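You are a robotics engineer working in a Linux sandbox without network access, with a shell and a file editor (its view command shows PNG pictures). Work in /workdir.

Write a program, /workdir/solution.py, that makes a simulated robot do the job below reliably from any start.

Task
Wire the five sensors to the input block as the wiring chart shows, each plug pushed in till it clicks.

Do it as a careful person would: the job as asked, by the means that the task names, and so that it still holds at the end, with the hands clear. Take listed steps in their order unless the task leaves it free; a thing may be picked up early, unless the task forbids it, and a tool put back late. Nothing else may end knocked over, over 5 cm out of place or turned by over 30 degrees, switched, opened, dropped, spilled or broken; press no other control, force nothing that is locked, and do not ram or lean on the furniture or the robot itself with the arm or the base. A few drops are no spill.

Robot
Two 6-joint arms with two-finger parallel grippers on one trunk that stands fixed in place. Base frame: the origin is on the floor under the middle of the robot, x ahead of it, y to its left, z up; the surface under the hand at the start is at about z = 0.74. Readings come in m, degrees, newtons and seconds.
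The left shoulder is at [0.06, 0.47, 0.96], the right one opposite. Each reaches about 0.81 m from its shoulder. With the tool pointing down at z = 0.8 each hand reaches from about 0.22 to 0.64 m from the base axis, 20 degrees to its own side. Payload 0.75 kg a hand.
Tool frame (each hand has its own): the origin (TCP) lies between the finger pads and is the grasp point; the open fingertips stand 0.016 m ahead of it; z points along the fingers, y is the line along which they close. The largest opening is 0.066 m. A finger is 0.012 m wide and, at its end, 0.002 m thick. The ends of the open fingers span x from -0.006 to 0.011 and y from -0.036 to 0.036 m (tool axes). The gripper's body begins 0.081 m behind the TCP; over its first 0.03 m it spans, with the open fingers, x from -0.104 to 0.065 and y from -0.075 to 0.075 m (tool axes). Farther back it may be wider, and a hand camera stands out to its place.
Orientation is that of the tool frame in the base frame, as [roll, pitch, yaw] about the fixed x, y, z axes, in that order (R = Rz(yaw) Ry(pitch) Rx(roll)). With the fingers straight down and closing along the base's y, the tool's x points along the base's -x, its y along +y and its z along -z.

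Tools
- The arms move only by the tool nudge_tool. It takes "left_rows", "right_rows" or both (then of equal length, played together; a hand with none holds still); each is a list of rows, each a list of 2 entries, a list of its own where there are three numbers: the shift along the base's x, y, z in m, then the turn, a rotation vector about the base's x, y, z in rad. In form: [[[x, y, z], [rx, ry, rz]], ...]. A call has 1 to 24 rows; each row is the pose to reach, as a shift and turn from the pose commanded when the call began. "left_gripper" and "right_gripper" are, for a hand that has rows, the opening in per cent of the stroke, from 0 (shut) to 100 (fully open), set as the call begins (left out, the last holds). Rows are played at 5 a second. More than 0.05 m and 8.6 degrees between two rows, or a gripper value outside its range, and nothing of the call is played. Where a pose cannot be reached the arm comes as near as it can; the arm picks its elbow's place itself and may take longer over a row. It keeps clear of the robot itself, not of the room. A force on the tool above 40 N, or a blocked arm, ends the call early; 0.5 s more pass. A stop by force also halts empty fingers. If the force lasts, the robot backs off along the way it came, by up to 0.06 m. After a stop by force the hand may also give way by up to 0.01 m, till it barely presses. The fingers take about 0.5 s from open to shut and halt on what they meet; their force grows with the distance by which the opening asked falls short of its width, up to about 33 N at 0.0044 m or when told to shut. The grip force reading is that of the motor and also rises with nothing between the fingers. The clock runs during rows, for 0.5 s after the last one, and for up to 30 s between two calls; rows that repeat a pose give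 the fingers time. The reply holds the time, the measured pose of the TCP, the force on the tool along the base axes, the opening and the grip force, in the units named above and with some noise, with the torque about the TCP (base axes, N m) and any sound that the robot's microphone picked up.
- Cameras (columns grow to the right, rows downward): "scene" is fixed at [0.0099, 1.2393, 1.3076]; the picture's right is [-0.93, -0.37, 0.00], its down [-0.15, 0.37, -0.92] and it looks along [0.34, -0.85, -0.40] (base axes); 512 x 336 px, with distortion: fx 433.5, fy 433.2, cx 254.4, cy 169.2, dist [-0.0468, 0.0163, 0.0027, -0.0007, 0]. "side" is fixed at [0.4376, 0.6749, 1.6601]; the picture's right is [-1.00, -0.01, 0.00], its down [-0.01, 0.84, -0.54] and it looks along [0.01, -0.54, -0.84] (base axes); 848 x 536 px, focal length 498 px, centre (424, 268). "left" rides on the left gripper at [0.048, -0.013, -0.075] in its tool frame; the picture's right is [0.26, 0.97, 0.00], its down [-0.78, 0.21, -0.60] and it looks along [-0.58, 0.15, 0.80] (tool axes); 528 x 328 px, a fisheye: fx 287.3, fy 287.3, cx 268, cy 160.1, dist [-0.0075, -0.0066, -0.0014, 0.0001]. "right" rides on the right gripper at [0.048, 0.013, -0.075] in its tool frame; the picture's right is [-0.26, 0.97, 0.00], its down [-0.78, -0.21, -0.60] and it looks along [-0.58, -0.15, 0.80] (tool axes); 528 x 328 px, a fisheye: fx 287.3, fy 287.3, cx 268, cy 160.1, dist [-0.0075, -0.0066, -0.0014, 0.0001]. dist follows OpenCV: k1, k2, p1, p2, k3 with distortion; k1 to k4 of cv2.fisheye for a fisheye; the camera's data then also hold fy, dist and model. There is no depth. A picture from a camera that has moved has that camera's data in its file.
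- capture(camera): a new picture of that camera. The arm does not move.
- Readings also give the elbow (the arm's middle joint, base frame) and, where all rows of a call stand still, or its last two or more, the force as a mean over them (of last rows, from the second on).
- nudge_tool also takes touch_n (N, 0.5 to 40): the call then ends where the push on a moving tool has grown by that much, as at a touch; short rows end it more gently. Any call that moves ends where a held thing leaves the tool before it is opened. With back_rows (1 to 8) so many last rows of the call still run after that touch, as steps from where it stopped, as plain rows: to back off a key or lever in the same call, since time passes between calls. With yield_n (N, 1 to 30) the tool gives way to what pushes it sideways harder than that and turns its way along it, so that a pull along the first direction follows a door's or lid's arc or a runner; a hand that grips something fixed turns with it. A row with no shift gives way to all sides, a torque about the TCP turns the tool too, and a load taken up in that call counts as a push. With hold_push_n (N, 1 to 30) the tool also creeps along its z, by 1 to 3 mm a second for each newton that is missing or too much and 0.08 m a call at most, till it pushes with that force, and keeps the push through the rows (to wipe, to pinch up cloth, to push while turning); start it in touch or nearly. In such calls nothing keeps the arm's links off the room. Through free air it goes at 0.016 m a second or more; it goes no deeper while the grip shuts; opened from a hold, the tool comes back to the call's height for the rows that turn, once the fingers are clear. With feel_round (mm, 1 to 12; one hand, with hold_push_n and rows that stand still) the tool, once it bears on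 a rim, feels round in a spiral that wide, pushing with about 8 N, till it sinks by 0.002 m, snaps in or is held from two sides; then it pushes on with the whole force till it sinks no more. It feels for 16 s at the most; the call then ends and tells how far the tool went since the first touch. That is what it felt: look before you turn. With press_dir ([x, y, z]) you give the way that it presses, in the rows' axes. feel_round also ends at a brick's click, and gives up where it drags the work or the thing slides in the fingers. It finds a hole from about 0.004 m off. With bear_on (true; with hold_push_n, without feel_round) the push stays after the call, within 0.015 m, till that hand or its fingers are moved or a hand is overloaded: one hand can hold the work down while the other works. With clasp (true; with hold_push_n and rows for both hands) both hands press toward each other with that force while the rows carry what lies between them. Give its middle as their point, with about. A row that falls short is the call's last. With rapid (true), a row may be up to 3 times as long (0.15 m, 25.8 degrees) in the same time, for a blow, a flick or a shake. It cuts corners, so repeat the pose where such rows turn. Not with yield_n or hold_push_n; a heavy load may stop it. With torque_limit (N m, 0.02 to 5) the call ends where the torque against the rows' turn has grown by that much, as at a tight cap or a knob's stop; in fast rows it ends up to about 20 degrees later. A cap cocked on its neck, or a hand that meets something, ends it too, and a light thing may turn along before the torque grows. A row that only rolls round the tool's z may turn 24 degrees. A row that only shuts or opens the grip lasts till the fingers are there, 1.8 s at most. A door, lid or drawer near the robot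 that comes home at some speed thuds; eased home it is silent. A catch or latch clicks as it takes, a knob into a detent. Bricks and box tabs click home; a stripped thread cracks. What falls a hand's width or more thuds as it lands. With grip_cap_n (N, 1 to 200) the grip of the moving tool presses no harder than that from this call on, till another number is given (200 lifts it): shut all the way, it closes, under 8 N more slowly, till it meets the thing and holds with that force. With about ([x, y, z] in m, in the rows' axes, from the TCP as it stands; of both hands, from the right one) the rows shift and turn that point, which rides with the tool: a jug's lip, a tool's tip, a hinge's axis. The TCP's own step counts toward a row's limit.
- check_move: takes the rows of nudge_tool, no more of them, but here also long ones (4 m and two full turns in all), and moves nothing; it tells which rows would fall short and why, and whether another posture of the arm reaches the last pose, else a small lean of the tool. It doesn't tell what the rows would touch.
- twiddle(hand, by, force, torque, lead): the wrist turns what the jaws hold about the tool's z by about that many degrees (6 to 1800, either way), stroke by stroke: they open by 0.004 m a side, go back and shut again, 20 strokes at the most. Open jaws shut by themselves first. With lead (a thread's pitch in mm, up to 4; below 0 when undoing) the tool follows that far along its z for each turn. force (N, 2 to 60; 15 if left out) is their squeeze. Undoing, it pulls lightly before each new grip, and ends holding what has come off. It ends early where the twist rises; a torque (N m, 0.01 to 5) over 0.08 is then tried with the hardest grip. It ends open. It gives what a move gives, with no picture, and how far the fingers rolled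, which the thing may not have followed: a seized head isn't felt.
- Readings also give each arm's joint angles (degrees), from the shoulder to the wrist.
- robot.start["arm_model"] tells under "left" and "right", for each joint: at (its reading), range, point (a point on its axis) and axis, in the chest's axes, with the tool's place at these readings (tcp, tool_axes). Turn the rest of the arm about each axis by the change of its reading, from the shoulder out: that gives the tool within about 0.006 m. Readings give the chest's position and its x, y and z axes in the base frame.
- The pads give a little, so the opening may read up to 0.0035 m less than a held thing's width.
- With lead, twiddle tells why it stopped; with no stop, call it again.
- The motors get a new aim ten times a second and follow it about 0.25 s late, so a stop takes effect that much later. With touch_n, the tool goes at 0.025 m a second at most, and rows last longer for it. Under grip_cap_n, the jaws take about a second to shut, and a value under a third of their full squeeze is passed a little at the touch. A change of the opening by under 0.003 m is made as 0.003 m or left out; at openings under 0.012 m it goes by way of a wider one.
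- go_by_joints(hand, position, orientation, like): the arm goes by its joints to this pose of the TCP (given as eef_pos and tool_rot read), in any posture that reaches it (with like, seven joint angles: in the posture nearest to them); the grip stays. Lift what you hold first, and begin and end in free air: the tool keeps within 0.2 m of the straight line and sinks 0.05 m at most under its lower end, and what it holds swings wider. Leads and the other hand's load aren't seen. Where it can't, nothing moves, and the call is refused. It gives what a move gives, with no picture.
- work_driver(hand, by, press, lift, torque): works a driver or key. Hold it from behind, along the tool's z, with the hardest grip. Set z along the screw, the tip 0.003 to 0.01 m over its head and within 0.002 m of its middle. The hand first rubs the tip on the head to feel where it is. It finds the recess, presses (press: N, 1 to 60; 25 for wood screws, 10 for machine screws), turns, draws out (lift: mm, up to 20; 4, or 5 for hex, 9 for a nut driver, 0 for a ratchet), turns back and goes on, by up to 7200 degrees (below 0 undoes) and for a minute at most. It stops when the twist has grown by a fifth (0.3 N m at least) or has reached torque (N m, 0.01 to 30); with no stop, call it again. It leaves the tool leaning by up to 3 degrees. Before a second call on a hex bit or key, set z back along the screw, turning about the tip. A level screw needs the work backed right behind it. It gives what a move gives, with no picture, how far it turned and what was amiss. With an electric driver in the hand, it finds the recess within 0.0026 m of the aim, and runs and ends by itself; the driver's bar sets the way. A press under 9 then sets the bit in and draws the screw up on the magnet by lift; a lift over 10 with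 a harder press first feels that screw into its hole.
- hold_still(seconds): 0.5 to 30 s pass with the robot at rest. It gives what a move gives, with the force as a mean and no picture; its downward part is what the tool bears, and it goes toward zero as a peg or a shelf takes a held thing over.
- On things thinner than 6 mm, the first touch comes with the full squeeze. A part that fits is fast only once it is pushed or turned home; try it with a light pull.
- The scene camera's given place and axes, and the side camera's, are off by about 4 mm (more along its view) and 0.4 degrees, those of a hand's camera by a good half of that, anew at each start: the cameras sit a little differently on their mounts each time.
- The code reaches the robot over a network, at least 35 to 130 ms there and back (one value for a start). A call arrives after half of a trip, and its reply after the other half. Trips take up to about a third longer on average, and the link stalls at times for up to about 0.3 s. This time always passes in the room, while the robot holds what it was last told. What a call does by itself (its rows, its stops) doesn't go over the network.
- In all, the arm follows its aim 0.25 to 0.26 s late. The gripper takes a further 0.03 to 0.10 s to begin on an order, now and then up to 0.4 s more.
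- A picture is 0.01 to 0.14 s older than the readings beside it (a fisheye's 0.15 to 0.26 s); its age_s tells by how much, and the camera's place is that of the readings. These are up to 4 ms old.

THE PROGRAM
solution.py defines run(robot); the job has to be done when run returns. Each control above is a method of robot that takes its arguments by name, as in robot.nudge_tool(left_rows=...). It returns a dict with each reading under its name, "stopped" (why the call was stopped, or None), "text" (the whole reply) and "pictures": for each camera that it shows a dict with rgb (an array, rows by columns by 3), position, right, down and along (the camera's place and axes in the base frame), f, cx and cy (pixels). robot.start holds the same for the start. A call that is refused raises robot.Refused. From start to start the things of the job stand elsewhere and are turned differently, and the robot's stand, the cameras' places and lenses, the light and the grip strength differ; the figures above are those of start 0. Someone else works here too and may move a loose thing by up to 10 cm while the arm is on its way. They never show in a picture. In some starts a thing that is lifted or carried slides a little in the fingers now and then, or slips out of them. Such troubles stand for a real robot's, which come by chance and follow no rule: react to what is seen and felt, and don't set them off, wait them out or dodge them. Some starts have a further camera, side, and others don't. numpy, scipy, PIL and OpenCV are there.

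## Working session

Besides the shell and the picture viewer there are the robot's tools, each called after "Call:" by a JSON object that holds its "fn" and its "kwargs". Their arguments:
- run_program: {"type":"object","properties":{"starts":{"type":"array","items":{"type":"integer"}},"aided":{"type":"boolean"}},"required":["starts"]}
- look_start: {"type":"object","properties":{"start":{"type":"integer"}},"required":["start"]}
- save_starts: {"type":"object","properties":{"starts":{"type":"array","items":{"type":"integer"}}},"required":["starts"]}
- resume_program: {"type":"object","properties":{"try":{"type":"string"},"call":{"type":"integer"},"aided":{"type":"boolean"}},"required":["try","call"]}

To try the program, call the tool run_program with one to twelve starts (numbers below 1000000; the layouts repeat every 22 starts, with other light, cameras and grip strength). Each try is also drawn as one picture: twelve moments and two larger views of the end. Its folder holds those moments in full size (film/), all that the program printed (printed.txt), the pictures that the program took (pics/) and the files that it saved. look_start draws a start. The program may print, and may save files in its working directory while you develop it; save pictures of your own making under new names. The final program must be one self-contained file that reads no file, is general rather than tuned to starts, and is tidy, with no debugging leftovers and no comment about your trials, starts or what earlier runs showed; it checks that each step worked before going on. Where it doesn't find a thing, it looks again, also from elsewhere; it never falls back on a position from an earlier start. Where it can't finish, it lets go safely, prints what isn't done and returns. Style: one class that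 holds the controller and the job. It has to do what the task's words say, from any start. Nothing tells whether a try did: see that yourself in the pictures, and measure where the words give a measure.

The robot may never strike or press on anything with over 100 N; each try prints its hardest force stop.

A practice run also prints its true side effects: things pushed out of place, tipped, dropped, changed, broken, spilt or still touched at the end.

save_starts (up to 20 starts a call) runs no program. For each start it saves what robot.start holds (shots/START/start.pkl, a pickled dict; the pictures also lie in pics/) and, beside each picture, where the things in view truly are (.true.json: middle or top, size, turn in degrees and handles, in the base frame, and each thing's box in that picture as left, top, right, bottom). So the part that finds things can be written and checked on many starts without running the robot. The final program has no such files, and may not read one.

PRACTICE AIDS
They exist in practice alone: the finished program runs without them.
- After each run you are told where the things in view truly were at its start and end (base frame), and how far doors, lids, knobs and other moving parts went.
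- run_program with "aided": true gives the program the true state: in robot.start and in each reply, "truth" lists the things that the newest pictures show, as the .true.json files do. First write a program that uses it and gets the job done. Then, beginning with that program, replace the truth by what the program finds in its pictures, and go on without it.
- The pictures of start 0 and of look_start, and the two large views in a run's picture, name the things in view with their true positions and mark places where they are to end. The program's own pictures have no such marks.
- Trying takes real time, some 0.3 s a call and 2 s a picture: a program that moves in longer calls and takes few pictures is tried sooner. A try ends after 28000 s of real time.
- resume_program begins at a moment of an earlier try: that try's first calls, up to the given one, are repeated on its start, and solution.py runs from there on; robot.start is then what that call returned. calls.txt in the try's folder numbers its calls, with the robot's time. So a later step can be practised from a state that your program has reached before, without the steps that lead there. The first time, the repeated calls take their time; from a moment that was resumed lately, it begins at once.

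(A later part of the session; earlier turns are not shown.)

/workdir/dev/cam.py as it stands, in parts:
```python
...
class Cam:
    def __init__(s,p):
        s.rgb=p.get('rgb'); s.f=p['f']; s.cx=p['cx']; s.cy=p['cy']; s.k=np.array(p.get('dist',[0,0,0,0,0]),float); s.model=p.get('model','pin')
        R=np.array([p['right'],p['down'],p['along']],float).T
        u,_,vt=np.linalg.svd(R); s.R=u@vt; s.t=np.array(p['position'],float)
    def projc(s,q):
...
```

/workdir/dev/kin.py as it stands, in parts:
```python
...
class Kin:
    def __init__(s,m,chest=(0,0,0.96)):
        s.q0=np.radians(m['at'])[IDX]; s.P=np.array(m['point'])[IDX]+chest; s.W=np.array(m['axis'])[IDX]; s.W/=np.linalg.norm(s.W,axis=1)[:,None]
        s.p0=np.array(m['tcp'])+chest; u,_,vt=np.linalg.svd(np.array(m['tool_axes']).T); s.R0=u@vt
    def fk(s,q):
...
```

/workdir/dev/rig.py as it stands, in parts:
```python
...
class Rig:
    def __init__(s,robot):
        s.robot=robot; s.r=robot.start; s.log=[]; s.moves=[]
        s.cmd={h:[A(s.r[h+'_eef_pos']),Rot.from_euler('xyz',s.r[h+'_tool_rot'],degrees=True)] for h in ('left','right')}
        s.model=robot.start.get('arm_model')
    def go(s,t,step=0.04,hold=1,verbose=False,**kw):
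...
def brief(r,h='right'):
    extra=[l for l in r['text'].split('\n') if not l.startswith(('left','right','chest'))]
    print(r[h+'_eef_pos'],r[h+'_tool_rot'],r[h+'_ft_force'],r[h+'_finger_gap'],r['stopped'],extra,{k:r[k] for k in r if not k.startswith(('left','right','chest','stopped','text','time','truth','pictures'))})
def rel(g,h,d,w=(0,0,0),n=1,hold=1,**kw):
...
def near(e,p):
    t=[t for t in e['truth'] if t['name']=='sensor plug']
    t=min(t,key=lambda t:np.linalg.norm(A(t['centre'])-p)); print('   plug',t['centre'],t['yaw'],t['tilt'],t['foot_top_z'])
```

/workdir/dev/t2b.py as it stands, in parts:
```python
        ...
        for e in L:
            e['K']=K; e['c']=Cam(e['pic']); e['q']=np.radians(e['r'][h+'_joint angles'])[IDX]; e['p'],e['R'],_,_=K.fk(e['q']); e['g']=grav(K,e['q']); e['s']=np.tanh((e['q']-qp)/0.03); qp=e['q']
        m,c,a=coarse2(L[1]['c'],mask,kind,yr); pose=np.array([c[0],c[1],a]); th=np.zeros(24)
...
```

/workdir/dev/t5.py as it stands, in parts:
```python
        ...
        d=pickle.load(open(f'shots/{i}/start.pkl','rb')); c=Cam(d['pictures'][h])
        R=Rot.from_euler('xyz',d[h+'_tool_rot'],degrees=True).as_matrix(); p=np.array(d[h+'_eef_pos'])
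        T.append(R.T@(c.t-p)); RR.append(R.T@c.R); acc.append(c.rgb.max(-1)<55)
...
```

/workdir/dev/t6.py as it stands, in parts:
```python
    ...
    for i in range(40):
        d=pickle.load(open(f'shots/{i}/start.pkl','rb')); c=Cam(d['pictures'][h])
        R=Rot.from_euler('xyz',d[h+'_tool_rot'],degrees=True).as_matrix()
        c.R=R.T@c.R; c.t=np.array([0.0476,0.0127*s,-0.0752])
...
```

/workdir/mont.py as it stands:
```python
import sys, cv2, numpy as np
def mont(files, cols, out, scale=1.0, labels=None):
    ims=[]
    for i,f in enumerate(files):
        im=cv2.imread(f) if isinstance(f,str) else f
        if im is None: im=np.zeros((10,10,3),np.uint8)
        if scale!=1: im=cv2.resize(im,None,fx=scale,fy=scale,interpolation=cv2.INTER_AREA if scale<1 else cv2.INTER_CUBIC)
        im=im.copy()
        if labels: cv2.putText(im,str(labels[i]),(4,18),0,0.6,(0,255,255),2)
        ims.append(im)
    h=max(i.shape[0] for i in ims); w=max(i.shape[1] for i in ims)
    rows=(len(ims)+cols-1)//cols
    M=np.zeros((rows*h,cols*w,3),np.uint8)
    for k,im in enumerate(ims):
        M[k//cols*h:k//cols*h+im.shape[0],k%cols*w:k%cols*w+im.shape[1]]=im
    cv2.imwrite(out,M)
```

```bash
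mkdir -p /workdir/dev && cd /workdir && cat > dev/main.py <<'E'
"""Wire five sensors to an input block as the wiring chart shows."""
from types import SimpleNamespace as Record

import cv2
import numpy as np
from scipy.ndimage import distance_transform_edt, map_coordinates
from scipy.optimize import least_squares, linear_sum_assignment
from scipy.spatial.transform import Rotation

# Lengths are in m, angles in rad.
DEG = np.pi / 180
TABLE = 0.74
SOCKET_Z = TABLE + 0.0485
PLUG_Z = TABLE + 0.007
SENSORS = {'BEAM': (190, 145, 30), 'GUARD': (165, 35, 25), 'AIR': (25, 80, 170),
           'DISC': (25, 130, 60), 'SPEED': (185, 180, 165)}
BEIGE = np.array([185., 160., 120.])
SLOTS = {'rail': (np.arange(5) - 2) * 0.052, 'block': (np.arange(6) - 2.5) * 0.042}
LABEL_V, RING_W = 0.0226, 0.0014

DOWN = np.diag([-1., 1., -1.])
JOINTS = [0, 1, 3, 4, 5, 6]
DEAD_BAND = np.array([0.1, 0.62, 0.38, 0.1, 0.2, 0.08]) * DEG
TIP = np.array([0.0036, 0, 0.016])


# ---------------------------------------------------------------- geometry

def spin(vector):
    return cv2.Rodrigues(np.asarray(vector, float))[0]


def turn_between(start, end):
    return Rotation.from_matrix(end @ start.T).as_rotvec()


def wrap(angle):
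    return (angle + np.pi) % (2 * np.pi) - np.pi


def heading(yaw):
    return np.array([np.cos(yaw), np.sin(yaw), 0.])


def attitude(yaw, tilt, roll):
    """Tool axes: the camera faces along yaw, tilt swings the fingers ahead, roll to the left."""
    return Rotation.from_euler('ZXY', [yaw, roll, -tilt]).as_matrix() @ DOWN


def angles_of(axes):
    yaw, roll, tilt = Rotation.from_matrix(axes @ DOWN).as_euler('ZXY')
    return np.array([yaw, -tilt, roll])


def square_up(matrix):
    u, _, vt = np.linalg.svd(np.asarray(matrix, float))
    return u @ vt


def forward(model, q):
    """TCP, tool axes and Jacobian at the joint angles q."""
    axes, shift, lines, points = np.eye(3), np.zeros(3), [], []
    for line, point, angle in zip(model.lines, model.points, q - model.q):
        lines.append(axes @ line)
        points.append(axes @ point + shift)
        step = spin(line * angle)
        shift = shift + axes @ (point - step @ point)
        axes = axes @ step
    tcp, lines = axes @ model.tcp + shift, np.array(lines)
    return tcp, axes @ model.axes, np.vstack([np.cross(lines, tcp - points).T, lines.T])


def inverse(model, tcp, axes, q):
    """Joint angles near q for a pose, or None if it is out of reach."""
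    for _ in range(25):
        at, has, jacobian = forward(model, q)
        error = np.r_[tcp - at, turn_between(has, axes)]
        if np.abs(error).max() < 2e-5:
            return q if np.all((q > model.low) & (q < model.high)) else None
        step = np.linalg.solve(jacobian.T @ jacobian + 1e-6 * np.eye(6), jacobian.T @ error)
        q = q + step * min(1, 0.3 / np.abs(step).max())
    return None


def on_face(face, u, v, w=0.):
    """Points of a device's face (x, y, yaw): u to the right, v above the sockets, w inward."""
    x, y, yaw = face
    u, v, w = np.broadcast_arrays(u, v, w)
    return np.stack([x + u * np.sin(yaw) + w * np.cos(yaw),
                     y - u * np.cos(yaw) + w * np.sin(yaw), SOCKET_Z + v], -1)


# ---------------------------------------------------------------- pictures

def project(view, points):
    """Pixels of points in a hand camera's fisheye picture."""
    local = (np.asarray(points, float) - view.place) @ view.axes
    radius = np.hypot(local[..., 0], local[..., 1]) + 1e-12
    angle = np.arctan2(radius, local[..., 2])
    scale = view.f * angle * np.polyval(view.lens, np.minimum(angle, 1.3) ** 2) / radius
    return view.centre + local[..., :2] * scale[..., None]


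def sample(view, image, points):
    """The image's values at a grid of points, and where the camera has a free sight of them."""
    pixels = project(view, points).astype(np.float32)
    return (cv2.remap(image, pixels, None, cv2.INTER_CUBIC),
            cv2.remap(view.free, pixels, None, cv2.INTER_NEAREST) > 0)


def grey(rgb):
    return rgb.mean(-1)


def vividness(rgb):
    return rgb.max(-1) - rgb.min(-1)


def hue(rgb, reference):
    ratio = np.log((np.maximum(rgb, 0) + 12) / (reference + 12)).astype(np.float32)
    return ratio[..., ::2] - ratio[..., 1:2]


def best_match(image, pattern):
    """Score, column and row, to a fraction of a pixel, of the pattern's best place."""
    scores = cv2.matchTemplate(image, pattern, cv2.TM_CCOEFF_NORMED)
    _, score, _, (j, i) = cv2.minMaxLoc(scores)
    if not (0 < i < scores.shape[0] - 1 and 0 < j < scores.shape[1] - 1):
        return -1, j, i
    top = lambda a, b, c: 0.5 * (a - c) / min(a - 2 * b + c, -1e-9)
    return score, j + top(*scores[i, j - 1:j + 2]), i + top(*scores[i - 1:i + 2, j])


def grid(half_width, half_height, step):
    """Coordinates, to the right and upward, of the pixels of a patch about its middle."""
    n, m = round(half_width / step), round(half_height / step)
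    return np.meshgrid(np.arange(-n, n + 1) * step, np.arange(m, -m - 1, -1) * step)


def render(painter, u, v, step):
    """A painter's picture on a grid, with smooth edges."""
    thirds = (-step / 3, 0, step / 3)
    return np.mean([painter(u + a, v + b) for a in thirds for b in thirds], 0).astype(np.float32)


def paint_face(kind, u, v):
    image = np.empty(u.shape + (3,))
    image[:] = BEIGE
    if kind == 'block':
        image[(abs(u) < 0.127) & (v > -0.048)] = 35
    for index, slot in enumerate(SLOTS[kind]):
        across, radius = abs(u - slot), np.hypot(u - slot, v)
        if kind == 'block':
            image[(across < 0.01025) & (abs(v - LABEL_V) < 0.00825)] = 150
        else:
            image[(across < 0.020) & (v > -0.027)] = list(SENSORS.values())[index]
            image[(across < 0.0177) & (abs(v - LABEL_V) < 0.0065)] = 150
            image[radius < 0.0033] = 40
        image[(radius > 0.0075) & (radius < 0.0097)] = 170
    return image


def find_face(view, kind, y):
    """Search a picture for a device near y. Gives the score and the face (x, y, yaw)."""
    step, drop = 0.003, -0.009
    u, v = grid(0.141, 0.045, step)
    pattern = cv2.GaussianBlur(render(lambda a, b: paint_face(kind, a, b), u, v + drop, step), (0, 0), 0.6)
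    table = np.median(view.rgb[view.free > 0], 0)
    if kind == 'rail':
        image, pattern, blank = hue(view.rgb, table), hue(pattern, BEIGE), 0
    else:
        image, pattern, blank = grey(view.rgb), grey(pattern), 0.5 * table.mean()
    wide, high = grid(0.42, 0.069, step)
    best = (-1, None)
    for x in np.arange(0.42, 0.72, 0.02):
        for yaw in np.arange(-20, 21, 4) * DEG:
            patch, seen = sample(view, image, on_face((x, y, yaw), wide, high + drop))
            patch[~seen] = blank
            score, j, i = best_match(patch, pattern)
            if score > best[0]:
                middle = on_face((x, y, yaw), wide[0, 0] + j * step - u[0, 0], high[0, 0] - i * step - v[0, 0])
                ray = middle - view.place
                middle = view.place + ray * (SOCKET_Z - view.place[2]) / ray[2]
                best = (score, np.array([middle[0], middle[1], yaw]))
    return best


def face_marks(view, kind, face, reach):
    """Socket rings and labels seen within reach of their expected places, as (u, v, w, column, row)."""
    step, marks = 0.0005, []
    for index, slot in enumerate(SLOTS[kind]):
        white = kind == 'rail' and index == 4
        channel = grey if kind == 'block' or white else vividness
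        label = (LABEL_V, 0, 0.0145 if kind == 'block' else 0.0195, 0.010)
        for v0, w0, width, height in [(0, 0, 0.007, 0.007)] if white else [(0, -RING_W, 0.013, 0.013), label]:
            corner = project(view, on_face(face, slot + np.array([0, step, 0]), v0 + np.array([0, 0, step]), w0))
            across, down = np.linalg.norm(corner[1:] - corner[0], axis=1)
            wide, high = grid(width + reach, height + reach, step)
            patch, seen = sample(view, view.rgb, on_face(face, slot + wide, v0 + high, w0))
            if min(across, down) < 0.2 or seen.mean() < 0.3:
                continue
            u, v = grid(width, height, step)
            pattern = channel(render(lambda a, b: paint_face(kind, a, b), slot + u, v0 + v, step))
            pattern = cv2.GaussianBlur(pattern, (0, 0), 0.7 / across, sigmaY=0.7 / down)
            score, j, i = best_match(channel(patch), pattern)
            if score > 0.55 and seen[int(i):int(i) + u.shape[0], int(j):int(j) + u.shape[1]].mean() > 0.95:
                found = on_face(face, slot + wide[0, 0] + j * step - u[0, 0], v0 + high[0, 0] - i * step - v[0, 0], w0)
                marks.append([slot, v0, w0, *project(view, found)])
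    return np.array(marks).reshape(-1, 5)


def finger_outline(side):
    """Points on the edges of the open fingers' inner faces, in the tool frame."""
    points = []
    for y, front, rear in ((-side, 0.085, 0.359), (side, 0.20, 0.308)):
        corners = np.array([[-0.0016 - 0.03 * front, -0.014], [-0.0016, 0.016],
                            [0.0088, 0.016], [0.0088 + 0.02 * rear, -0.004]])
        for a, b, count in zip(corners, corners[1:], (10, 6, 10)):
            points += [[x, 0.0333 * y, z] for x, z in a + np.linspace(0.15, 0.85, count)[:, None] * (b - a)]
    return np.array(points)


# ---------------------------------------------------------------- controller and job

class Wiring:
    def __init__(self, robot):
        self.robot = robot
        self.left, self.right = self.make_arm('left', 1, 'rail'), self.make_arm('right', -1, 'block')
        self.arms = (self.left, self.right)
        self.read(robot.start)

    # ------------------------------------------------------------ moving

    def make_arm(self, name, side, device):
        start = self.robot.start
        given, chest = start['arm_model'][name], np.array(start['chest position'])
        low, high = np.radians(given['range'])[JOINTS].T
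        lines = np.array(given['axis'])[JOINTS]
        model = Record(q=np.radians(given['at'])[JOINTS], low=low + 0.02, high=high - 0.02,
                       lines=lines / np.linalg.norm(lines, axis=1)[:, None],
                       points=np.array(given['point'])[JOINTS] + chest,
                       tcp=np.array(given['tcp']) + chest, axes=square_up(given['tool_axes']).T)
        return Record(name=name, side=side, device=device, model=model, offset=np.zeros(6), lag=np.zeros(6),
                      mount=np.zeros(3), twist=np.zeros(3), free=None, faces={}, studied=[])

    def read(self, reply):
        """Take in the readings; arm.tcp and arm.axes are corrected by the calibration."""
        self.reply = reply
        for arm in self.arms:
            coarse = np.radians(reply[arm.name + '_joint angles'])[JOINTS]
            axes = Rotation.from_euler('xyz', reply[arm.name + '_tool_rot'], degrees=True).as_matrix()
            fine = inverse(arm.model, np.array(reply[arm.name + '_eef_pos']), axes, coarse)
            arm.q = fine if fine is not None and np.abs(fine - coarse).max() < DEG else coarse
            arm.tcp, arm.axes, _ = forward(arm.model, arm.q + arm.offset)
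            arm.gap = reply[arm.name + '_finger_gap']

    def angles(self, arm, tcp=None, angles=None):
        """Yaw, tilt and roll, with the yaw taken within the range of the last joint."""
        tcp, angles = (arm.tcp, angles_of(arm.axes)) if tcp is None else (tcp, np.array(angles, float))
        out = tcp - arm.model.points[0]
        neutral = np.arctan2(out[1], out[0])
        angles[0] = neutral + wrap(angles[0] - neutral)
        return angles

    def steps_to(self, arm, tcp, angles, pace):
        turn = self.angles(arm, tcp, angles) - self.angles(arm)
        return int(np.ceil(max(np.linalg.norm(tcp - arm.tcp) / 0.03, np.linalg.norm(turn) / (6 * DEG), 0.01) / pace))

    def path(self, arm, tcp, angles, count):
        """Joint readings along the straight way to a pose, or None if the arm cannot follow it."""
        start, end = self.angles(arm), self.angles(arm, tcp, angles)
        q, way = arm.q + arm.offset, []
        for part in np.arange(1, count + 1) / count:
            q = inverse(arm.model, arm.tcp + part * (tcp - arm.tcp), attitude(*(start + part * (end - start))), q)
            if q is None:
                return None
            way.append(q - arm.offset)
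        return way

    def nudge(self, ways, **options):
        """Play joint paths as rows, leading each joint by the slack that its friction takes up."""
        rows, before = {}, {}
        for arm, way in ways:
            origin, axes, _ = forward(arm.model, arm.q + arm.lag)
            q, lag, sense, rows[arm.name + '_rows'] = arm.q, arm.lag, np.zeros(6), []
            for goal in way:
                band = np.maximum(DEAD_BAND, np.abs(arm.lag)) if len(way) < 4 else DEAD_BAND
                lag, q = np.clip(lag + 10 * (goal - q), -band, band), goal
                tcp, turned, _ = forward(arm.model, q + lag)
                rows[arm.name + '_rows'].append([(tcp - origin).tolist(), turn_between(axes, turned).tolist()])
            before[arm.name] = (arm.q, q, lag, np.abs(np.array(way) - arm.q).max(0))
        self.read(self.robot.nudge_tool(**rows, **options))
        for arm, _ in ways:
            was, goal, lag, travel = before[arm.name]
            moved = (np.abs(arm.q - was) > 0.12 * DEG) | (travel > 2 * DEG)
            arm.lag = np.where(moved, np.clip(lag, -DEAD_BAND, DEAD_BAND),
                               np.clip(goal + lag - arm.q, -2 * DEAD_BAND, 2 * DEAD_BAND))
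            if self.reply['stopped']:
                arm.lag = np.zeros(6)
        return not self.reply['stopped']

    def move(self, *goals, within=None, pace=1., **options):
        """Take arms to (arm, tcp, angles) together; with within, trim till they are that near."""
        for _ in range(4 if within else 1):
            count = max(self.steps_to(*goal, pace) for goal in goals)
            ways = [(goal[0], self.path(*goal, count)) for goal in goals]
            if any(way is None for _, way in ways):
                return False
            if count > 22:
                return (self.nudge([(arm, way[:20]) for arm, way in ways], **options)
                        and self.move(*goals, within=within, pace=pace, **options))
            if not self.nudge([(arm, way + way[-1:] * 2) for arm, way in ways], **options):
                return False
            goals = [goal for goal in goals if np.linalg.norm(goal[1] - goal[0].tcp) > (within or 1)]
            options = {key: value for key, value in options.items() if not key.endswith('_gripper')}
            if not goals:
                break
        return True

    # ------------------------------------------------------------ looking and calibrating

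    def look(self, arm):
        """A picture of the hand's camera, placed by the calibration."""
        picture = self.robot.capture(camera=arm.name)['pictures'][arm.name]
        tcp, axes, _ = forward(arm.model, arm.q)
        seen_axes = square_up([picture['right'], picture['down'], picture['along']]).T
        view = Record(rgb=picture['rgb'].astype(np.float32), f=picture['f'], free=arm.free, q=arm.q,
                      centre=np.array([picture['cx'], picture['cy']]), lens=np.r_[picture['dist'][::-1], 1],
                      seat=axes.T @ (picture['position'] - tcp), seat_axes=axes.T @ seen_axes, marks={})
        return self.place_view(arm, view, arm.offset, arm.twist)

    @staticmethod
    def place_view(arm, view, offset, twist):
        tcp, axes, _ = forward(arm.model, view.q + offset)
        view.place, view.axes = tcp + axes @ (view.seat + arm.mount), axes @ view.seat_axes @ spin(twist)
        return view

    def learn_fingers(self, arm, views):
        """Find what the open fingers hide, and from their outline how the camera sits on the hand."""
        light = cv2.GaussianBlur(np.max([view.rgb.max(-1) for view in views], 0), (0, 0), 0.7)
        dark = light < 0.42 * np.median(light[:70, 200:330])
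        _, parts, stats, _ = cv2.connectedComponentsWithStats(cv2.erode((~dark).astype(np.uint8), np.ones((5, 5))))
        arm.free = cv2.erode((parts == 1 + stats[1:, cv2.CC_STAT_AREA].argmax()).astype(np.uint8), np.ones((3, 3)))
        edge = cv2.GaussianBlur(distance_transform_edt(~dark) - distance_transform_edt(dark), (0, 0), 1)
        camera = Record(**{**vars(views[0]), 'place': views[0].seat, 'axes': views[0].seat_axes})
        outline = finger_outline(arm.side)
        misfit = lambda mount: np.r_[map_coordinates(edge, project(camera, outline - mount).T[::-1], order=1,
                                                     mode='nearest'), mount / 0.003]
        for loss in ('soft_l1', 'cauchy'):
            arm.mount = least_squares(misfit, arm.mount, loss=loss, x_scale=1e-3).x
        for view in views:
            view.free = arm.free
            self.place_view(arm, view, arm.offset, arm.twist)

    def adjust(self, arm):
        """Fit the joints' reading errors and the devices' places to all marks seen. Gives the misfit in pixels."""
        kinds = list(arm.faces)

        def misfit(x):
            errors = []
            for view in arm.studied:
                self.place_view(arm, view, x[:6], x[6:9])
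                for kind, marks in view.marks.items():
                    face = x[9:].reshape(-1, 3)[kinds.index(kind)]
                    errors.append((project(view, on_face(face, *marks.T[:3])) - marks[:, 3:]).ravel())
            spread = np.array([0.3, 0.6, 0.6, 2.5, 2.5, 2.5, 0.2, 0.2, 0.2]) * DEG
            return np.r_[np.concatenate(errors) / 0.5, x[:9] / spread]

        x = least_squares(misfit, np.concatenate([arm.offset, arm.twist, *arm.faces.values()]),
                          loss='soft_l1', x_scale=0.01).x
        arm.offset, arm.twist, arm.faces = x[:6], x[6:9], dict(zip(kinds, x[9:].reshape(-1, 3)))
        self.read(self.reply)
        return 0.5 * np.median(np.abs(misfit(x)[:-9]))

    def study(self, arm, kind, view, reach):
        """Add a picture of a device to the calibration."""
        arm.studied.append(view)
        for reach in (reach, 0.006):
            view.marks[kind] = face_marks(view, kind, arm.faces[kind], reach)
            error = self.adjust(arm)
        print(arm.name, kind, len(view.marks[kind]), round(error, 2), arm.faces[kind].round(4), np.degrees(arm.offset).round(2))

    def viewpoint(self, arm, kind, u, distance, height, yaw, tilt):
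        """A goal from which the hand faces the point u of a device."""
        yaw = arm.faces[kind][2] + yaw * DEG
        tcp = on_face(arm.faces[kind], u, height) - distance * heading(yaw)
        return arm, tcp, (yaw, tilt * DEG, 0)

    def find_devices(self):
        views = {arm.name: [] for arm in self.arms}
        for left_y, right_y, tilt in ((0.34, -0.22, 0), (0.26, -0.10, 30), (0.22, -0.08, 0)):
            self.move(*[(arm, np.array([0.33, y, 1.0]), (0, tilt * DEG, 0)) for arm, y in zip(self.arms, (left_y, right_y))])
            for arm in self.arms:
                views[arm.name].append(self.look(arm))
        for arm in self.arms:
            self.learn_fingers(arm, views[arm.name])
            found = [(*find_face(view, arm.device, 0.06 + 0.22 * arm.side), view) for view in views[arm.name][::2]]
            print(arm.name, arm.mount.round(4), [(round(f[0], 2), f[1].round(3)) for f in found])
            score, arm.faces[arm.device], view = max(found, key=lambda f: f[0])
        for shot in ((0, 0.20, 0.13, 0, 8), (0, 0.16, 0.10, 30, 8), (0, 0.16, 0.10, -30, 8), (0, 0.12, 0.07, 0, 10),
                     (0.06, 0.075, 0.04, 0, 10), (-0.06, 0.075, 0.04, 0, 10)):
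            for arm in self.arms:
                if self.move(self.viewpoint(arm, arm.device, *shot)):
                    self.study(arm, arm.device, self.look(arm), 0.012 if len(arm.studied) > 1 else 0.018)
                else:
                    print('unreachable', arm.name, shot)

    def work(self):
        self.find_devices()
        middle = (self.left.faces['rail'][1] + self.right.faces['block'][1]) / 2
        self.move(*[(arm, np.array([0.36, arm.faces[arm.device][1], 0.98]), (0, 0, 0)) for arm in self.arms])
        for x in (0.34, 0.45):
            ok = self.move(*[(arm, np.array([x, middle + arm.side * 0.27, 0.98]), (arm.side * 90 * DEG, -20 * DEG, 0)) for arm in self.arms])
            print('survey', ok)
            for arm in self.arms:
                self.look(arm)
        self.move((self.right, np.array([0.3, -0.35, 1.0]), (0, 0, 0)), (self.left, np.array([0.33, 0.3, 1.0]), (0, 0, 0)))
        for yaw in (10, -5, -20):
            print('chart', self.move((self.left, np.array([0.33, middle + 0.03, 0.98]), (yaw * DEG, 35 * DEG, 0))))
            self.look(self.left)


def run(robot):
    Wiring(robot).work()
E
cat > dev/rec.py <<'E'
"""Record / replay wrappers for development."""
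import pickle, numpy as np, cv2, glob, traceback, time
def slim(r):
    r=dict(r); r['pictures']={c:{k:v for k,v in p.items() if k!='rgb'} for c,p in (r.get('pictures') or {}).items()}; return r
class Rec:
    def __init__(s,robot): s.robot=robot; s.start=robot.start; s.Refused=robot.Refused; s.log=[]
    def __getattr__(s,name):
        def call(**kw):
            try: r=getattr(s.robot,name)(**kw)
            except s.Refused as e:
                s.log.append((name,kw,str(e))); print('REFUSED',name,e); raise
            s.log.append((name,kw,slim(r))); return r
        return call
    def save(s,extra=None): pickle.dump(dict(start=slim(s.start),log=s.log,extra=extra),open('rec.pkl','wb'))
class End(BaseException): pass
class Replay:
    class Refused(Exception): pass
    def __init__(s,run,stop=None):
        s.run=run; d=pickle.load(open(run+'/rec.pkl','rb')); s.start=d['start']; s.log=d['log']; s.extra=d['extra']; s.i=0; s.stop=stop or len(s.log)
    def __getattr__(s,name):
        def call(**kw):
            while s.i<s.stop and s.log[s.i][0]!=name:
                if name!='capture': return s.last
                s.i+=1
            if s.i>=s.stop: raise End()
            n,k,r=s.log[s.i]; s.i+=1
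            if isinstance(r,str): raise s.Refused(r)
            r=dict(r); r['pictures']={c:dict(p,rgb=cv2.imread(f'{s.run}/pics/{s.i:03d}_{c}.png')[...,::-1].copy()) for c,p in r['pictures'].items()}
            if name!='capture': s.last=r
            return r
        return call
E
cat > solution.py <<'E'
import sys; sys.path.insert(0,'/workdir/dev')
import main, rec, traceback, numpy as np
def run(robot):
    r=rec.Rec(robot); w=main.Wiring(r); views=[]
    look=w.look
    def look2(arm,*a,**k):
        v=look(arm,*a,**k); views.append((len(r.log),arm.name,v)); return v
    w.look=look2
    move=w.move
    def move2(*g,**k):
        n=len(r.log); ok=move(*g,**k)
        print('   move',n,len(r.log)-n,ok,[(a.name,((a.tcp-p)*1e3).round(1).tolist()) for a,p,_ in g]); return ok
    w.move=move2
    try: w.work()
    except Exception: traceback.print_exc(file=sys.stdout)
    finally:
        r.save(dict(arms=w.arms and [{k:v for k,v in vars(a).items() if k!='studied'} for a in w.arms],views=[(i,n,{k:x for k,x in vars(v).items() if k not in('rgb','free')}) for i,n,v in views]))
E
```

```text
(no output)
```

Call:
{"fn": "run_program", "kwargs": {"starts": [1,6], "aided": true}}

```text
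start 1: the program ran to its end; ended at 55 s after 47 calls; force stops 0; side effects: none; picture: runs/008_start1/film.png
truly, at the start (base frame, m): sensor lead middle [0.251, 0.132, 0.743]; sensor plug middle [0.236, 0.467, 0.747], turned 2.0 degrees; sensor plug middle [0.266, -0.202, 0.747], turned -176.0 degrees; sensor lead middle [0.252, 0.195, 0.744]; sensor plug middle [0.281, 0.519, 0.746], turned -171.0 degrees; sensor plug middle [0.302, -0.108, 0.751], turned 32.0 degrees; sensor lead middle [0.294, 0.119, 0.745]; sensor plug middle [0.28, 0.444, 0.747], turned 8.0 degrees; sensor plug middle [0.323, -0.206, 0.746], turned 179.0 degrees; sensor lead middle [0.444, 0.195, 0.743]; sensor plug middle [0.439, 0.529, 0.747], turned 1.0 degrees; sensor plug middle [0.448, -0.14, 0.747], turned -179.0 degrees; sensor lead middle [0.334, 0.046, 0.743]; sensor plug middle [0.398, 0.372, 0.747], turned 169.0 degrees; sensor plug middle [0.272, -0.28, 0.747], turned -8.0 degrees; wiring chart middle [0.658, 0.099, 0.873], turned -88.0 degrees
truly, at the end (base frame, m): sensor lead middle [0.251, 0.132, 0.743]; sensor plug middle [0.236, 0.467, 0.747], turned 2.0 degrees; sensor plug middle [0.266, -0.202, 0.747], turned -176.0 degrees; sensor lead middle [0.252, 0.195, 0.744]; sensor plug middle [0.281, 0.519, 0.746], turned -171.0 degrees; sensor plug middle [0.302, -0.108, 0.751], turned 32.0 degrees; sensor lead middle [0.294, 0.119, 0.745]; sensor plug middle [0.28, 0.444, 0.747], turned 8.0 degrees; sensor plug middle [0.323, -0.206, 0.746], turned 179.0 degrees; sensor lead middle [0.444, 0.195, 0.743]; sensor plug middle [0.439, 0.529, 0.747], turned 1.0 degrees; sensor plug middle [0.448, -0.14, 0.747], turned -179.0 degrees; sensor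 lead middle [0.334, 0.046, 0.743]; sensor plug middle [0.398, 0.372, 0.747], turned 169.0 degrees; sensor plug middle [0.272, -0.28, 0.747], turned -8.0 degrees; wiring chart middle [0.658, 0.099, 0.873], turned -88.0 degrees
left', [-2.5, 0.8, 1.1]), ('right', [-1.6, -1.0, 3.7])]
   move 3 1 True [('left', [1.0, 1.3, -2.9]), ('right', [0.2, -0.6, -2.7])]
   move 6 1 True [('left', [-0.1, -1.0, 0.9]), ('right', [0.4, 0.4, -0.3])]
left [-0.0003 -0.0002 -0.001 ] [(0.79, array([0.463, 0.348, 0.   ])), (0.67, array([0.461, 0.346, 0.   ]))]
right [-0.0016 -0.0005  0.0014] [(0.48, array([ 0.467, -0.111,  0.14 ])), (0.55, array([ 0.476, -0.102, -0.07 ]))]
   move 9 1 True [('left', [-1.7, 0.8, 2.5])]
left rail 8 0.09 [0.4659 0.3495 0.0559] [-0.   -0.07 -0.09  0.43 -0.07  0.06]
   move 11 1 True [('right', [-0.2, -0.6, -1.0])]
right block 10 0.08 [ 0.4588 -0.1047 -0.0293] [ 0.    0.54  0.32  0.5   1.32 -0.14]
   move 13 1 True [('left', [0.0, 0.5, -2.7])]
left rail 8 0.11 [0.4637 0.3484 0.0177] [ 0.   -0.06 -0.   -0.07  0.23 -1.01]
   move 15 1 True [('right', [-1.3, 0.2, 2.5])]
right block 11 0.14 [ 0.4563 -0.1026 -0.0192] [ 0.    0.12  0.5   1.23  1.61 -1.15]
   move 17 1 True [('left', [-0.9, -1.3, 3.7])]
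left rail 8 0.13 [ 0.4656  0.3462 -0.0023] [ 0.    0.02  0.15 -0.36 -0.24 -1.74]
   move 19 1 True [('right', [1.9, -1.0, -4.0])]
right block 9 0.13 [ 0.4521 -0.0983  0.0068] [ 0.    0.07  0.11  1.9   2.48 -2.85]
   move 21 1 True [('left', [1.4, 0.7, -1.6])]
left rail 6 0.17 [ 4.657e-01  3.464e-01 -4.000e-04] [-0.   -0.02  0.17 -0.38 -0.26 -1.65]
   move 23 1 True [('right', [-2.8, -0.5, 0.3])]
right block 6 0.1 [ 0.4526 -0.0989  0.0038] [-0.    0.09  0.2   1.81  2.36 -2.59]
   move 25 1 True [('left', [-2.1, -0.2, -1.4])]
left rail 5 0.16 [0.4658 0.346  0.0025] [-0.   -0.03  0.26 -0.36 -0.38 -1.64]
   move 27 1 True [('right', [-0.7, -2.1, 1.9])]
right block 5 0.12 [ 0.4526 -0.0989  0.0035] [-0.    0.08  0.21  1.8   2.34 -2.59]
   move 29 1 True [('left', [1.1, -0.9, 2.3])]
left rail 4 0.16 [0.4656 0.3461 0.0017] [-0.   -0.04  0.32 -0.36 -0.42 -1.64]
   move 31 1 True [('right', [0.3, 3.7, -3.2])]
right block 5 0.13 [ 0.4528 -0.0982  0.0039] [-0.    0.22 -0.    1.79  2.47 -2.59]
   move 33 1 True [('left', [2.4, 0.1, -2.0]), ('right', [1.7, 1.8, 1.3])]
   move 34 1 True [('left', [-0.4, -0.6, 2.0]), ('right', [1.8, -0.6, 3.3])]
survey True
   move 37 1 True [('left', [-0.4, 1.2, -4.2]), ('right', [-0.9, 0.6, -2.5])]
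survey True
   move 40 1 True [('right', [-0.3, -0.2, 8.6]), ('left', [1.8, -0.3, 2.2])]
   move 41 1 True [('left', [-0.9, -0.7, -1.5])]
chart True
   move 43 1 True [('left', [-0.6, 1.0, -0.2])]
chart True
   move 45 1 True [('left', [-0.0, -0.1, -0.1])]
chart True

start 6: the program ran to its end; ended at 58 s after 47 calls; force stops 0; side effects: none; picture: runs/008_start6/film.png
truly, at the start (base frame, m): sensor lead middle [0.31, 0.066, 0.743]; sensor plug middle [0.309, 0.401, 0.747], turned 0.0 degrees; sensor plug middle [0.311, -0.269, 0.747], turned -179.0 degrees; sensor lead middle [0.368, 0.121, 0.743]; sensor plug middle [0.371, 0.455, 0.747], turned -180.0 degrees; sensor plug middle [0.365, -0.214, 0.747], turned 180.0 degrees; sensor lead middle [0.415, 0.014, 0.743]; sensor plug middle [0.403, 0.349, 0.747], turned -174.0 degrees; sensor plug middle [0.426, -0.321, 0.747], turned -178.0 degrees; sensor lead middle [0.464, 0.156, 0.743]; sensor plug middle [0.46, 0.491, 0.746], turned 0.0 degrees; sensor plug middle [0.47, -0.178, 0.746], turned -173.0 degrees; sensor lead middle [0.467, 0.004, 0.744]; sensor plug middle [0.449, 0.337, 0.746], turned 0.0 degrees; sensor plug middle [0.498, -0.329, 0.746], turned -177.0 degrees; wiring chart middle [0.665, 0.094, 0.873], turned -92.0 degrees
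truly, at the end (base frame, m): sensor lead middle [0.31, 0.066, 0.743]; sensor plug middle [0.309, 0.401, 0.747], turned 0.0 degrees; sensor plug middle [0.311, -0.269, 0.747], turned -179.0 degrees; sensor lead middle [0.368, 0.121, 0.743]; sensor plug middle [0.371, 0.455, 0.747], turned -180.0 degrees; sensor plug middle [0.365, -0.214, 0.747], turned 180.0 degrees; sensor lead middle [0.415, 0.014, 0.743]; sensor plug middle [0.403, 0.349, 0.747], turned -174.0 degrees; sensor plug middle [0.426, -0.321, 0.747], turned -178.0 degrees; sensor lead middle [0.464, 0.156, 0.743]; sensor plug middle [0.46, 0.491, 0.746], turned 0.0 degrees; sensor plug middle [0.47, -0.178, 0.746], turned -173.0 degrees; sensor lead middle [0.467, 0.004, 0.744]; sensor plug middle [0.449, 0.337, 0.746], turned 0.0 degrees; sensor plug middle [0.498, -0.329, 0.746], turned -177.0 degrees; wiring chart middle [0.665, 0.094, 0.873], turned -92.0 degrees
   move 0 1 True [('left', [-0.9, 0.6, 2.0]), ('right', [-0.0, 0.7, 0.9])]
   move 3 1 True [('left', [-0.3, 0.8, -1.2]), ('right', [-1.6, -0.2, -3.7])]
   move 6 1 True [('left', [-0.0, -0.1, -0.9]), ('right', [1.1, -0.8, 0.5])]
left [ 0.0014 -0.0012 -0.0021] [(0.81, array([0.514, 0.292, 0.14 ])), (0.74, array([0.491, 0.287, 0.14 ]))]
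right [-0.0017 -0.0001  0.0021] [(0.57, array([ 0.531, -0.158,  0.   ])), (0.73, array([ 0.533, -0.161,  0.   ]))]
   move 9 1 True [('left', [0.3, 0.9, 2.9])]
left rail 8 0.09 [0.5103 0.3171 0.0918] [ 0.   -0.19 -0.14 -3.33  2.04 -0.38]
   move 11 1 True [('right', [-2.3, -1.1, 1.7])]
right block 9 0.1 [ 0.5119 -0.1493 -0.0008] [ 0.    0.47  0.27  1.87 -0.39  0.15]
   move 13 1 True [('left', [-0.9, -0.0, -2.8])]
left rail 8 0.1 [0.5093 0.3153 0.0698] [-0.   -0.18 -0.15 -3.33  2.24 -1.26]
   move 15 1 True [('right', [0.9, 0.6, 2.4])]
right block 9 0.1 [ 0.5089 -0.1509 -0.0143] [-0.    0.16  0.3   2.54  0.13  0.42]
   move 17 1 True [('left', [-1.3, -0.9, 3.6])]
left rail 8 0.2 [0.5137 0.3081 0.0244] [ 0.    0.17 -0.1  -3.86  1.22 -3.05]
   move 19 1 True [('right', [0.4, -1.1, -4.8])]
right block 8 0.16 [ 0.5054 -0.1452  0.016 ] [ 0.    0.31 -0.41  3.19  1.29 -1.44]
   move 21 1 True [('left', [0.4, 1.4, -2.7])]
left rail 4 0.15 [0.5138 0.3067 0.016 ] [ 0.    0.28 -0.22 -3.76  1.27 -3.55]
   move 23 1 True [('right', [-0.0, -0.3, -0.6])]
right block 5 0.1 [ 0.5059 -0.1454  0.0153] [-0.    0.35 -0.31  3.12  1.12 -1.34]
   move 25 1 True [('left', [-1.3, -0.2, -1.1])]
left rail 5 0.18 [0.5145 0.307  0.0241] [ 0.    0.29 -0.21 -3.83  1.21 -3.17]
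   move 27 1 True [('right', [-1.4, -0.6, 1.4])]
right block 5 0.11 [ 0.5059 -0.1457  0.0142] [-0.    0.34 -0.27  3.11  1.09 -1.29]
   move 29 1 True [('left', [-0.4, -0.4, 0.5])]
left rail 4 0.17 [0.5147 0.3072 0.0208] [-0.    0.25 -0.1  -3.86  1.08 -3.26]
   move 31 1 True [('right', [1.0, 1.1, -1.3])]
right block 4 0.14 [ 0.5056 -0.1455  0.0177] [ 0.    0.34 -0.32  3.15  1.18 -1.46]
   move 33 1 True [('left', [2.7, -0.2, 0.3]), ('right', [2.8, 2.4, 0.3])]
   move 34 1 True [('left', [1.1, -1.2, 2.6]), ('right', [-1.2, -0.2, 3.1])]
survey True
   move 37 1 True [('left', [-0.8, -0.1, -3.5]), ('right', [-0.3, -0.5, -3.5])]
survey True
   move 40 1 True [('right', [0.4, 1.4, 7.1]), ('left', [1.3, 0.2, 2.7])]
   move 41 1 True [('left', [-1.9, 0.3, -4.4])]
chart True
   move 43 1 True [('left', [1.5, 0.2, 0.5])]
chart True
   move 45 1 True [('left', [0.6, 0.7, 0.7])]
chart True
```

```bash
cd /workdir; cat > show.py <<'E'
import sys,glob,cv2
from mont import mont
# show.py run:call,call,a-b ...  [c=cols] [s=scale]
fs=[];cols=3;sc=1
for a in sys.argv[1:]:
    if a.startswith('c='): cols=int(a[2:]); continue
    if a.startswith('s='): sc=float(a[2:]); continue
    run,sel=a.split(':'); run=sorted(glob.glob('runs/'+(run if '_' in run else '*_start'+run)))[-1] if not run.startswith('runs') else run
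    al=sorted(glob.glob(run+'/pics/*.png'),key=lambda f:int(f.split('/')[-1].split('_')[0]))
    for t in sel.split(','):
        lo,hi=(t.split('-')+[t])[:2]
        fs+=[f for f in al if int(lo)<=int(f.split('/')[-1].split('_')[0])<=int(hi)]
mont([cv2.imread(f)[::-1,::-1] if ('left' in f or 'right' in f) else cv2.imread(f) for f in fs],cols,'v/a.png',sc,[f.split('/')[1].split('start')[1]+':'+f.split('/')[-1][:-4] for f in fs])
E
python show.py 1:36-47 6:36-47,8,9,30,33,31 c=4 s=0.9
```

```text
(no output)
```

View /workdir/v/a.png

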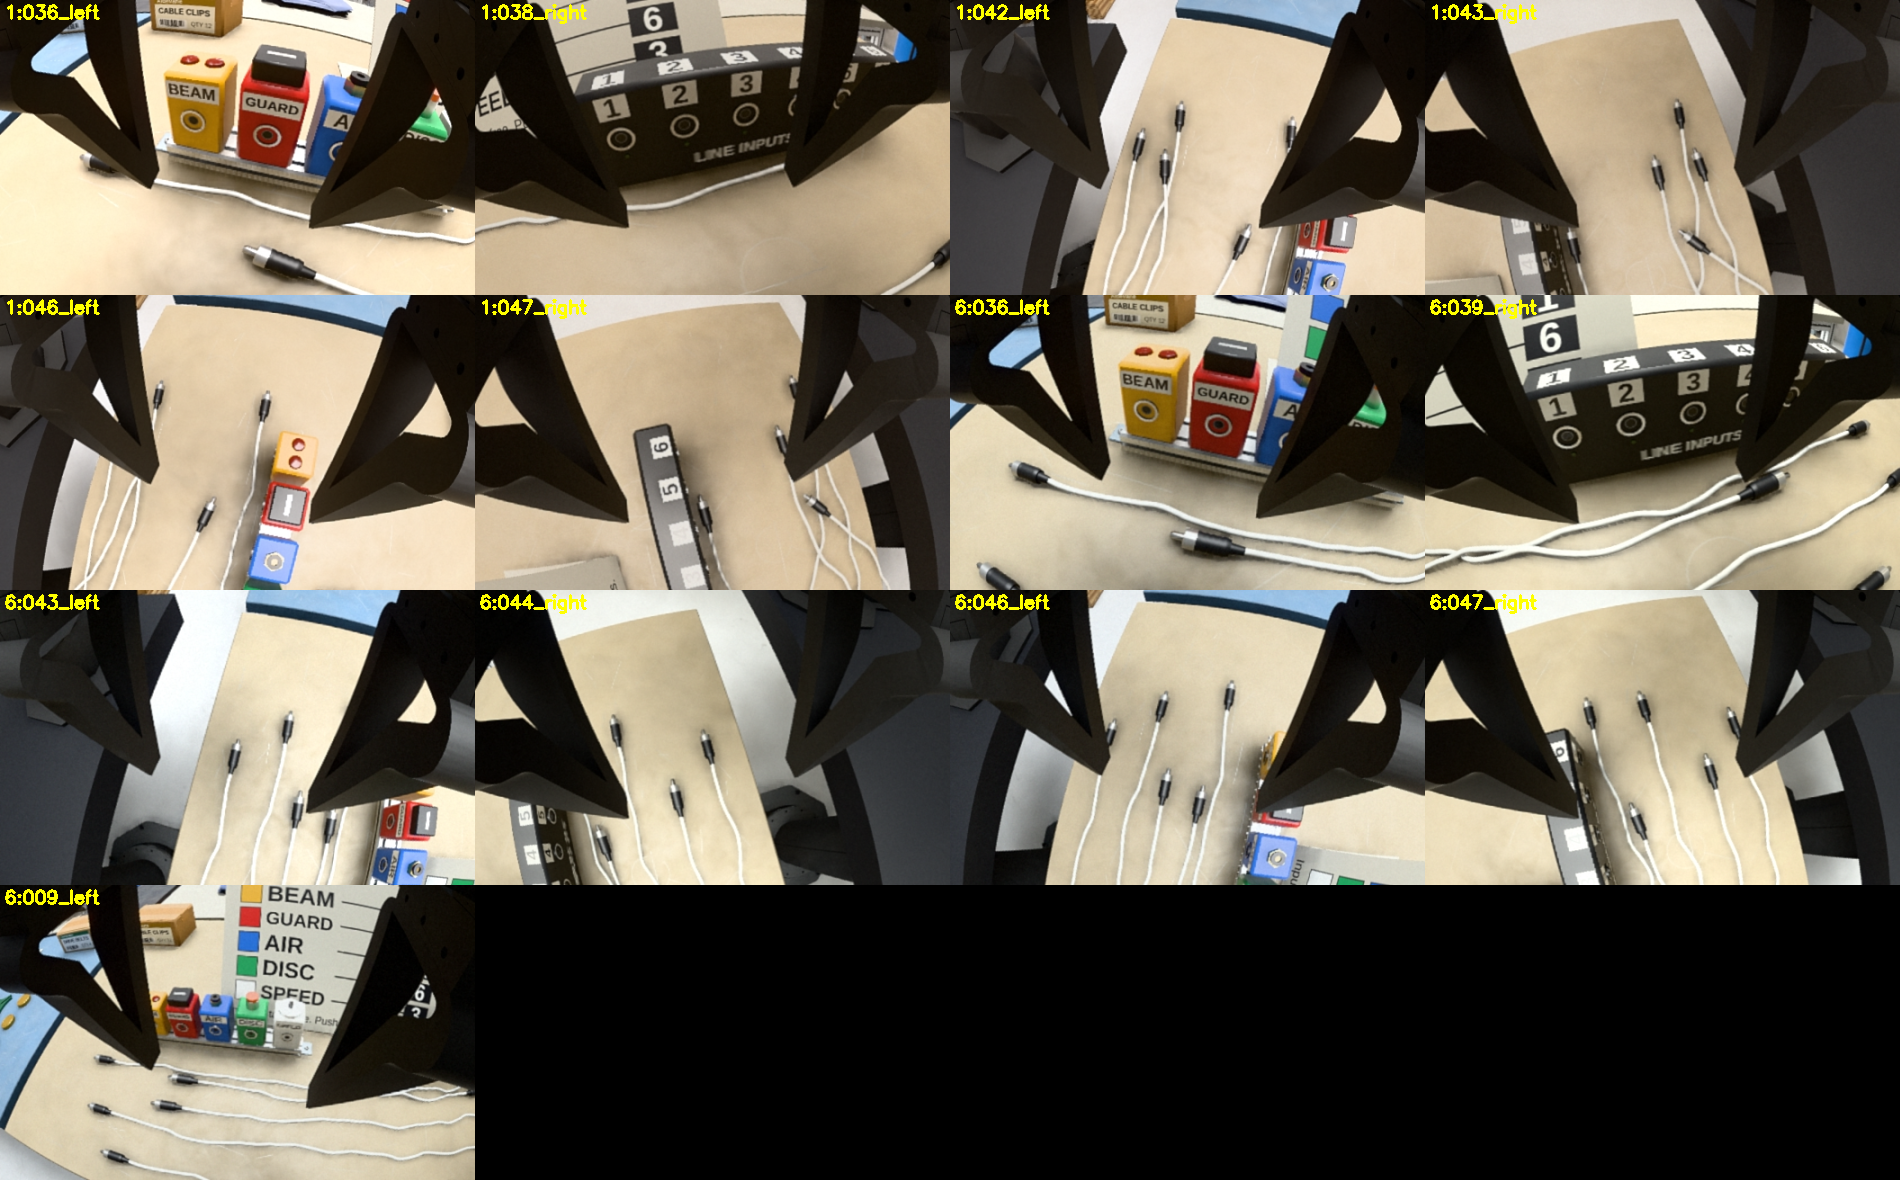

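```bash
cd /workdir; ls runs/008_start1/pics | grep png | tr '\n' ' '; grep capture runs/008_start1/calls.txt | tr '\n' ';'; python show.py 1:48-60 6:48-60 c=3
```

```text
000_left.png 000_right.png 000_scene.png 000_side.png 002_left.png 003_right.png 005_left.png 006_right.png 009_left.png 010_right.png 012_left.png 015_right.png 017_left.png 019_right.png 022_left.png 024_right.png 027_left.png 029_right.png 031_left.png 034_right.png 036_left.png 038_right.png 042_left.png 043_right.png 046_left.png 047_right.png 051_left.png 053_left.png 055_left.png 2 2.5 s capture;3 2.5 s capture;5 4.8 s capture;6 4.8 s capture;8 7.1 s capture;9 7.2 s capture;11 10.5 s capture;13 12.4 s capture;15 14.8 s capture;17 17.2 s capture;19 20.6 s capture;21 23.9 s capture;23 26.1 s capture;25 28.5 s capture;27 30.2 s capture;29 32.0 s capture;31 34.0 s capture;33 36.2 s capture;36 42.8 s capture;37 42.8 s capture;39 44.7 s capture;40 44.8 s capture;43 51.4 s capture;45 53.0 s capture;47 54.7 s capture;
```

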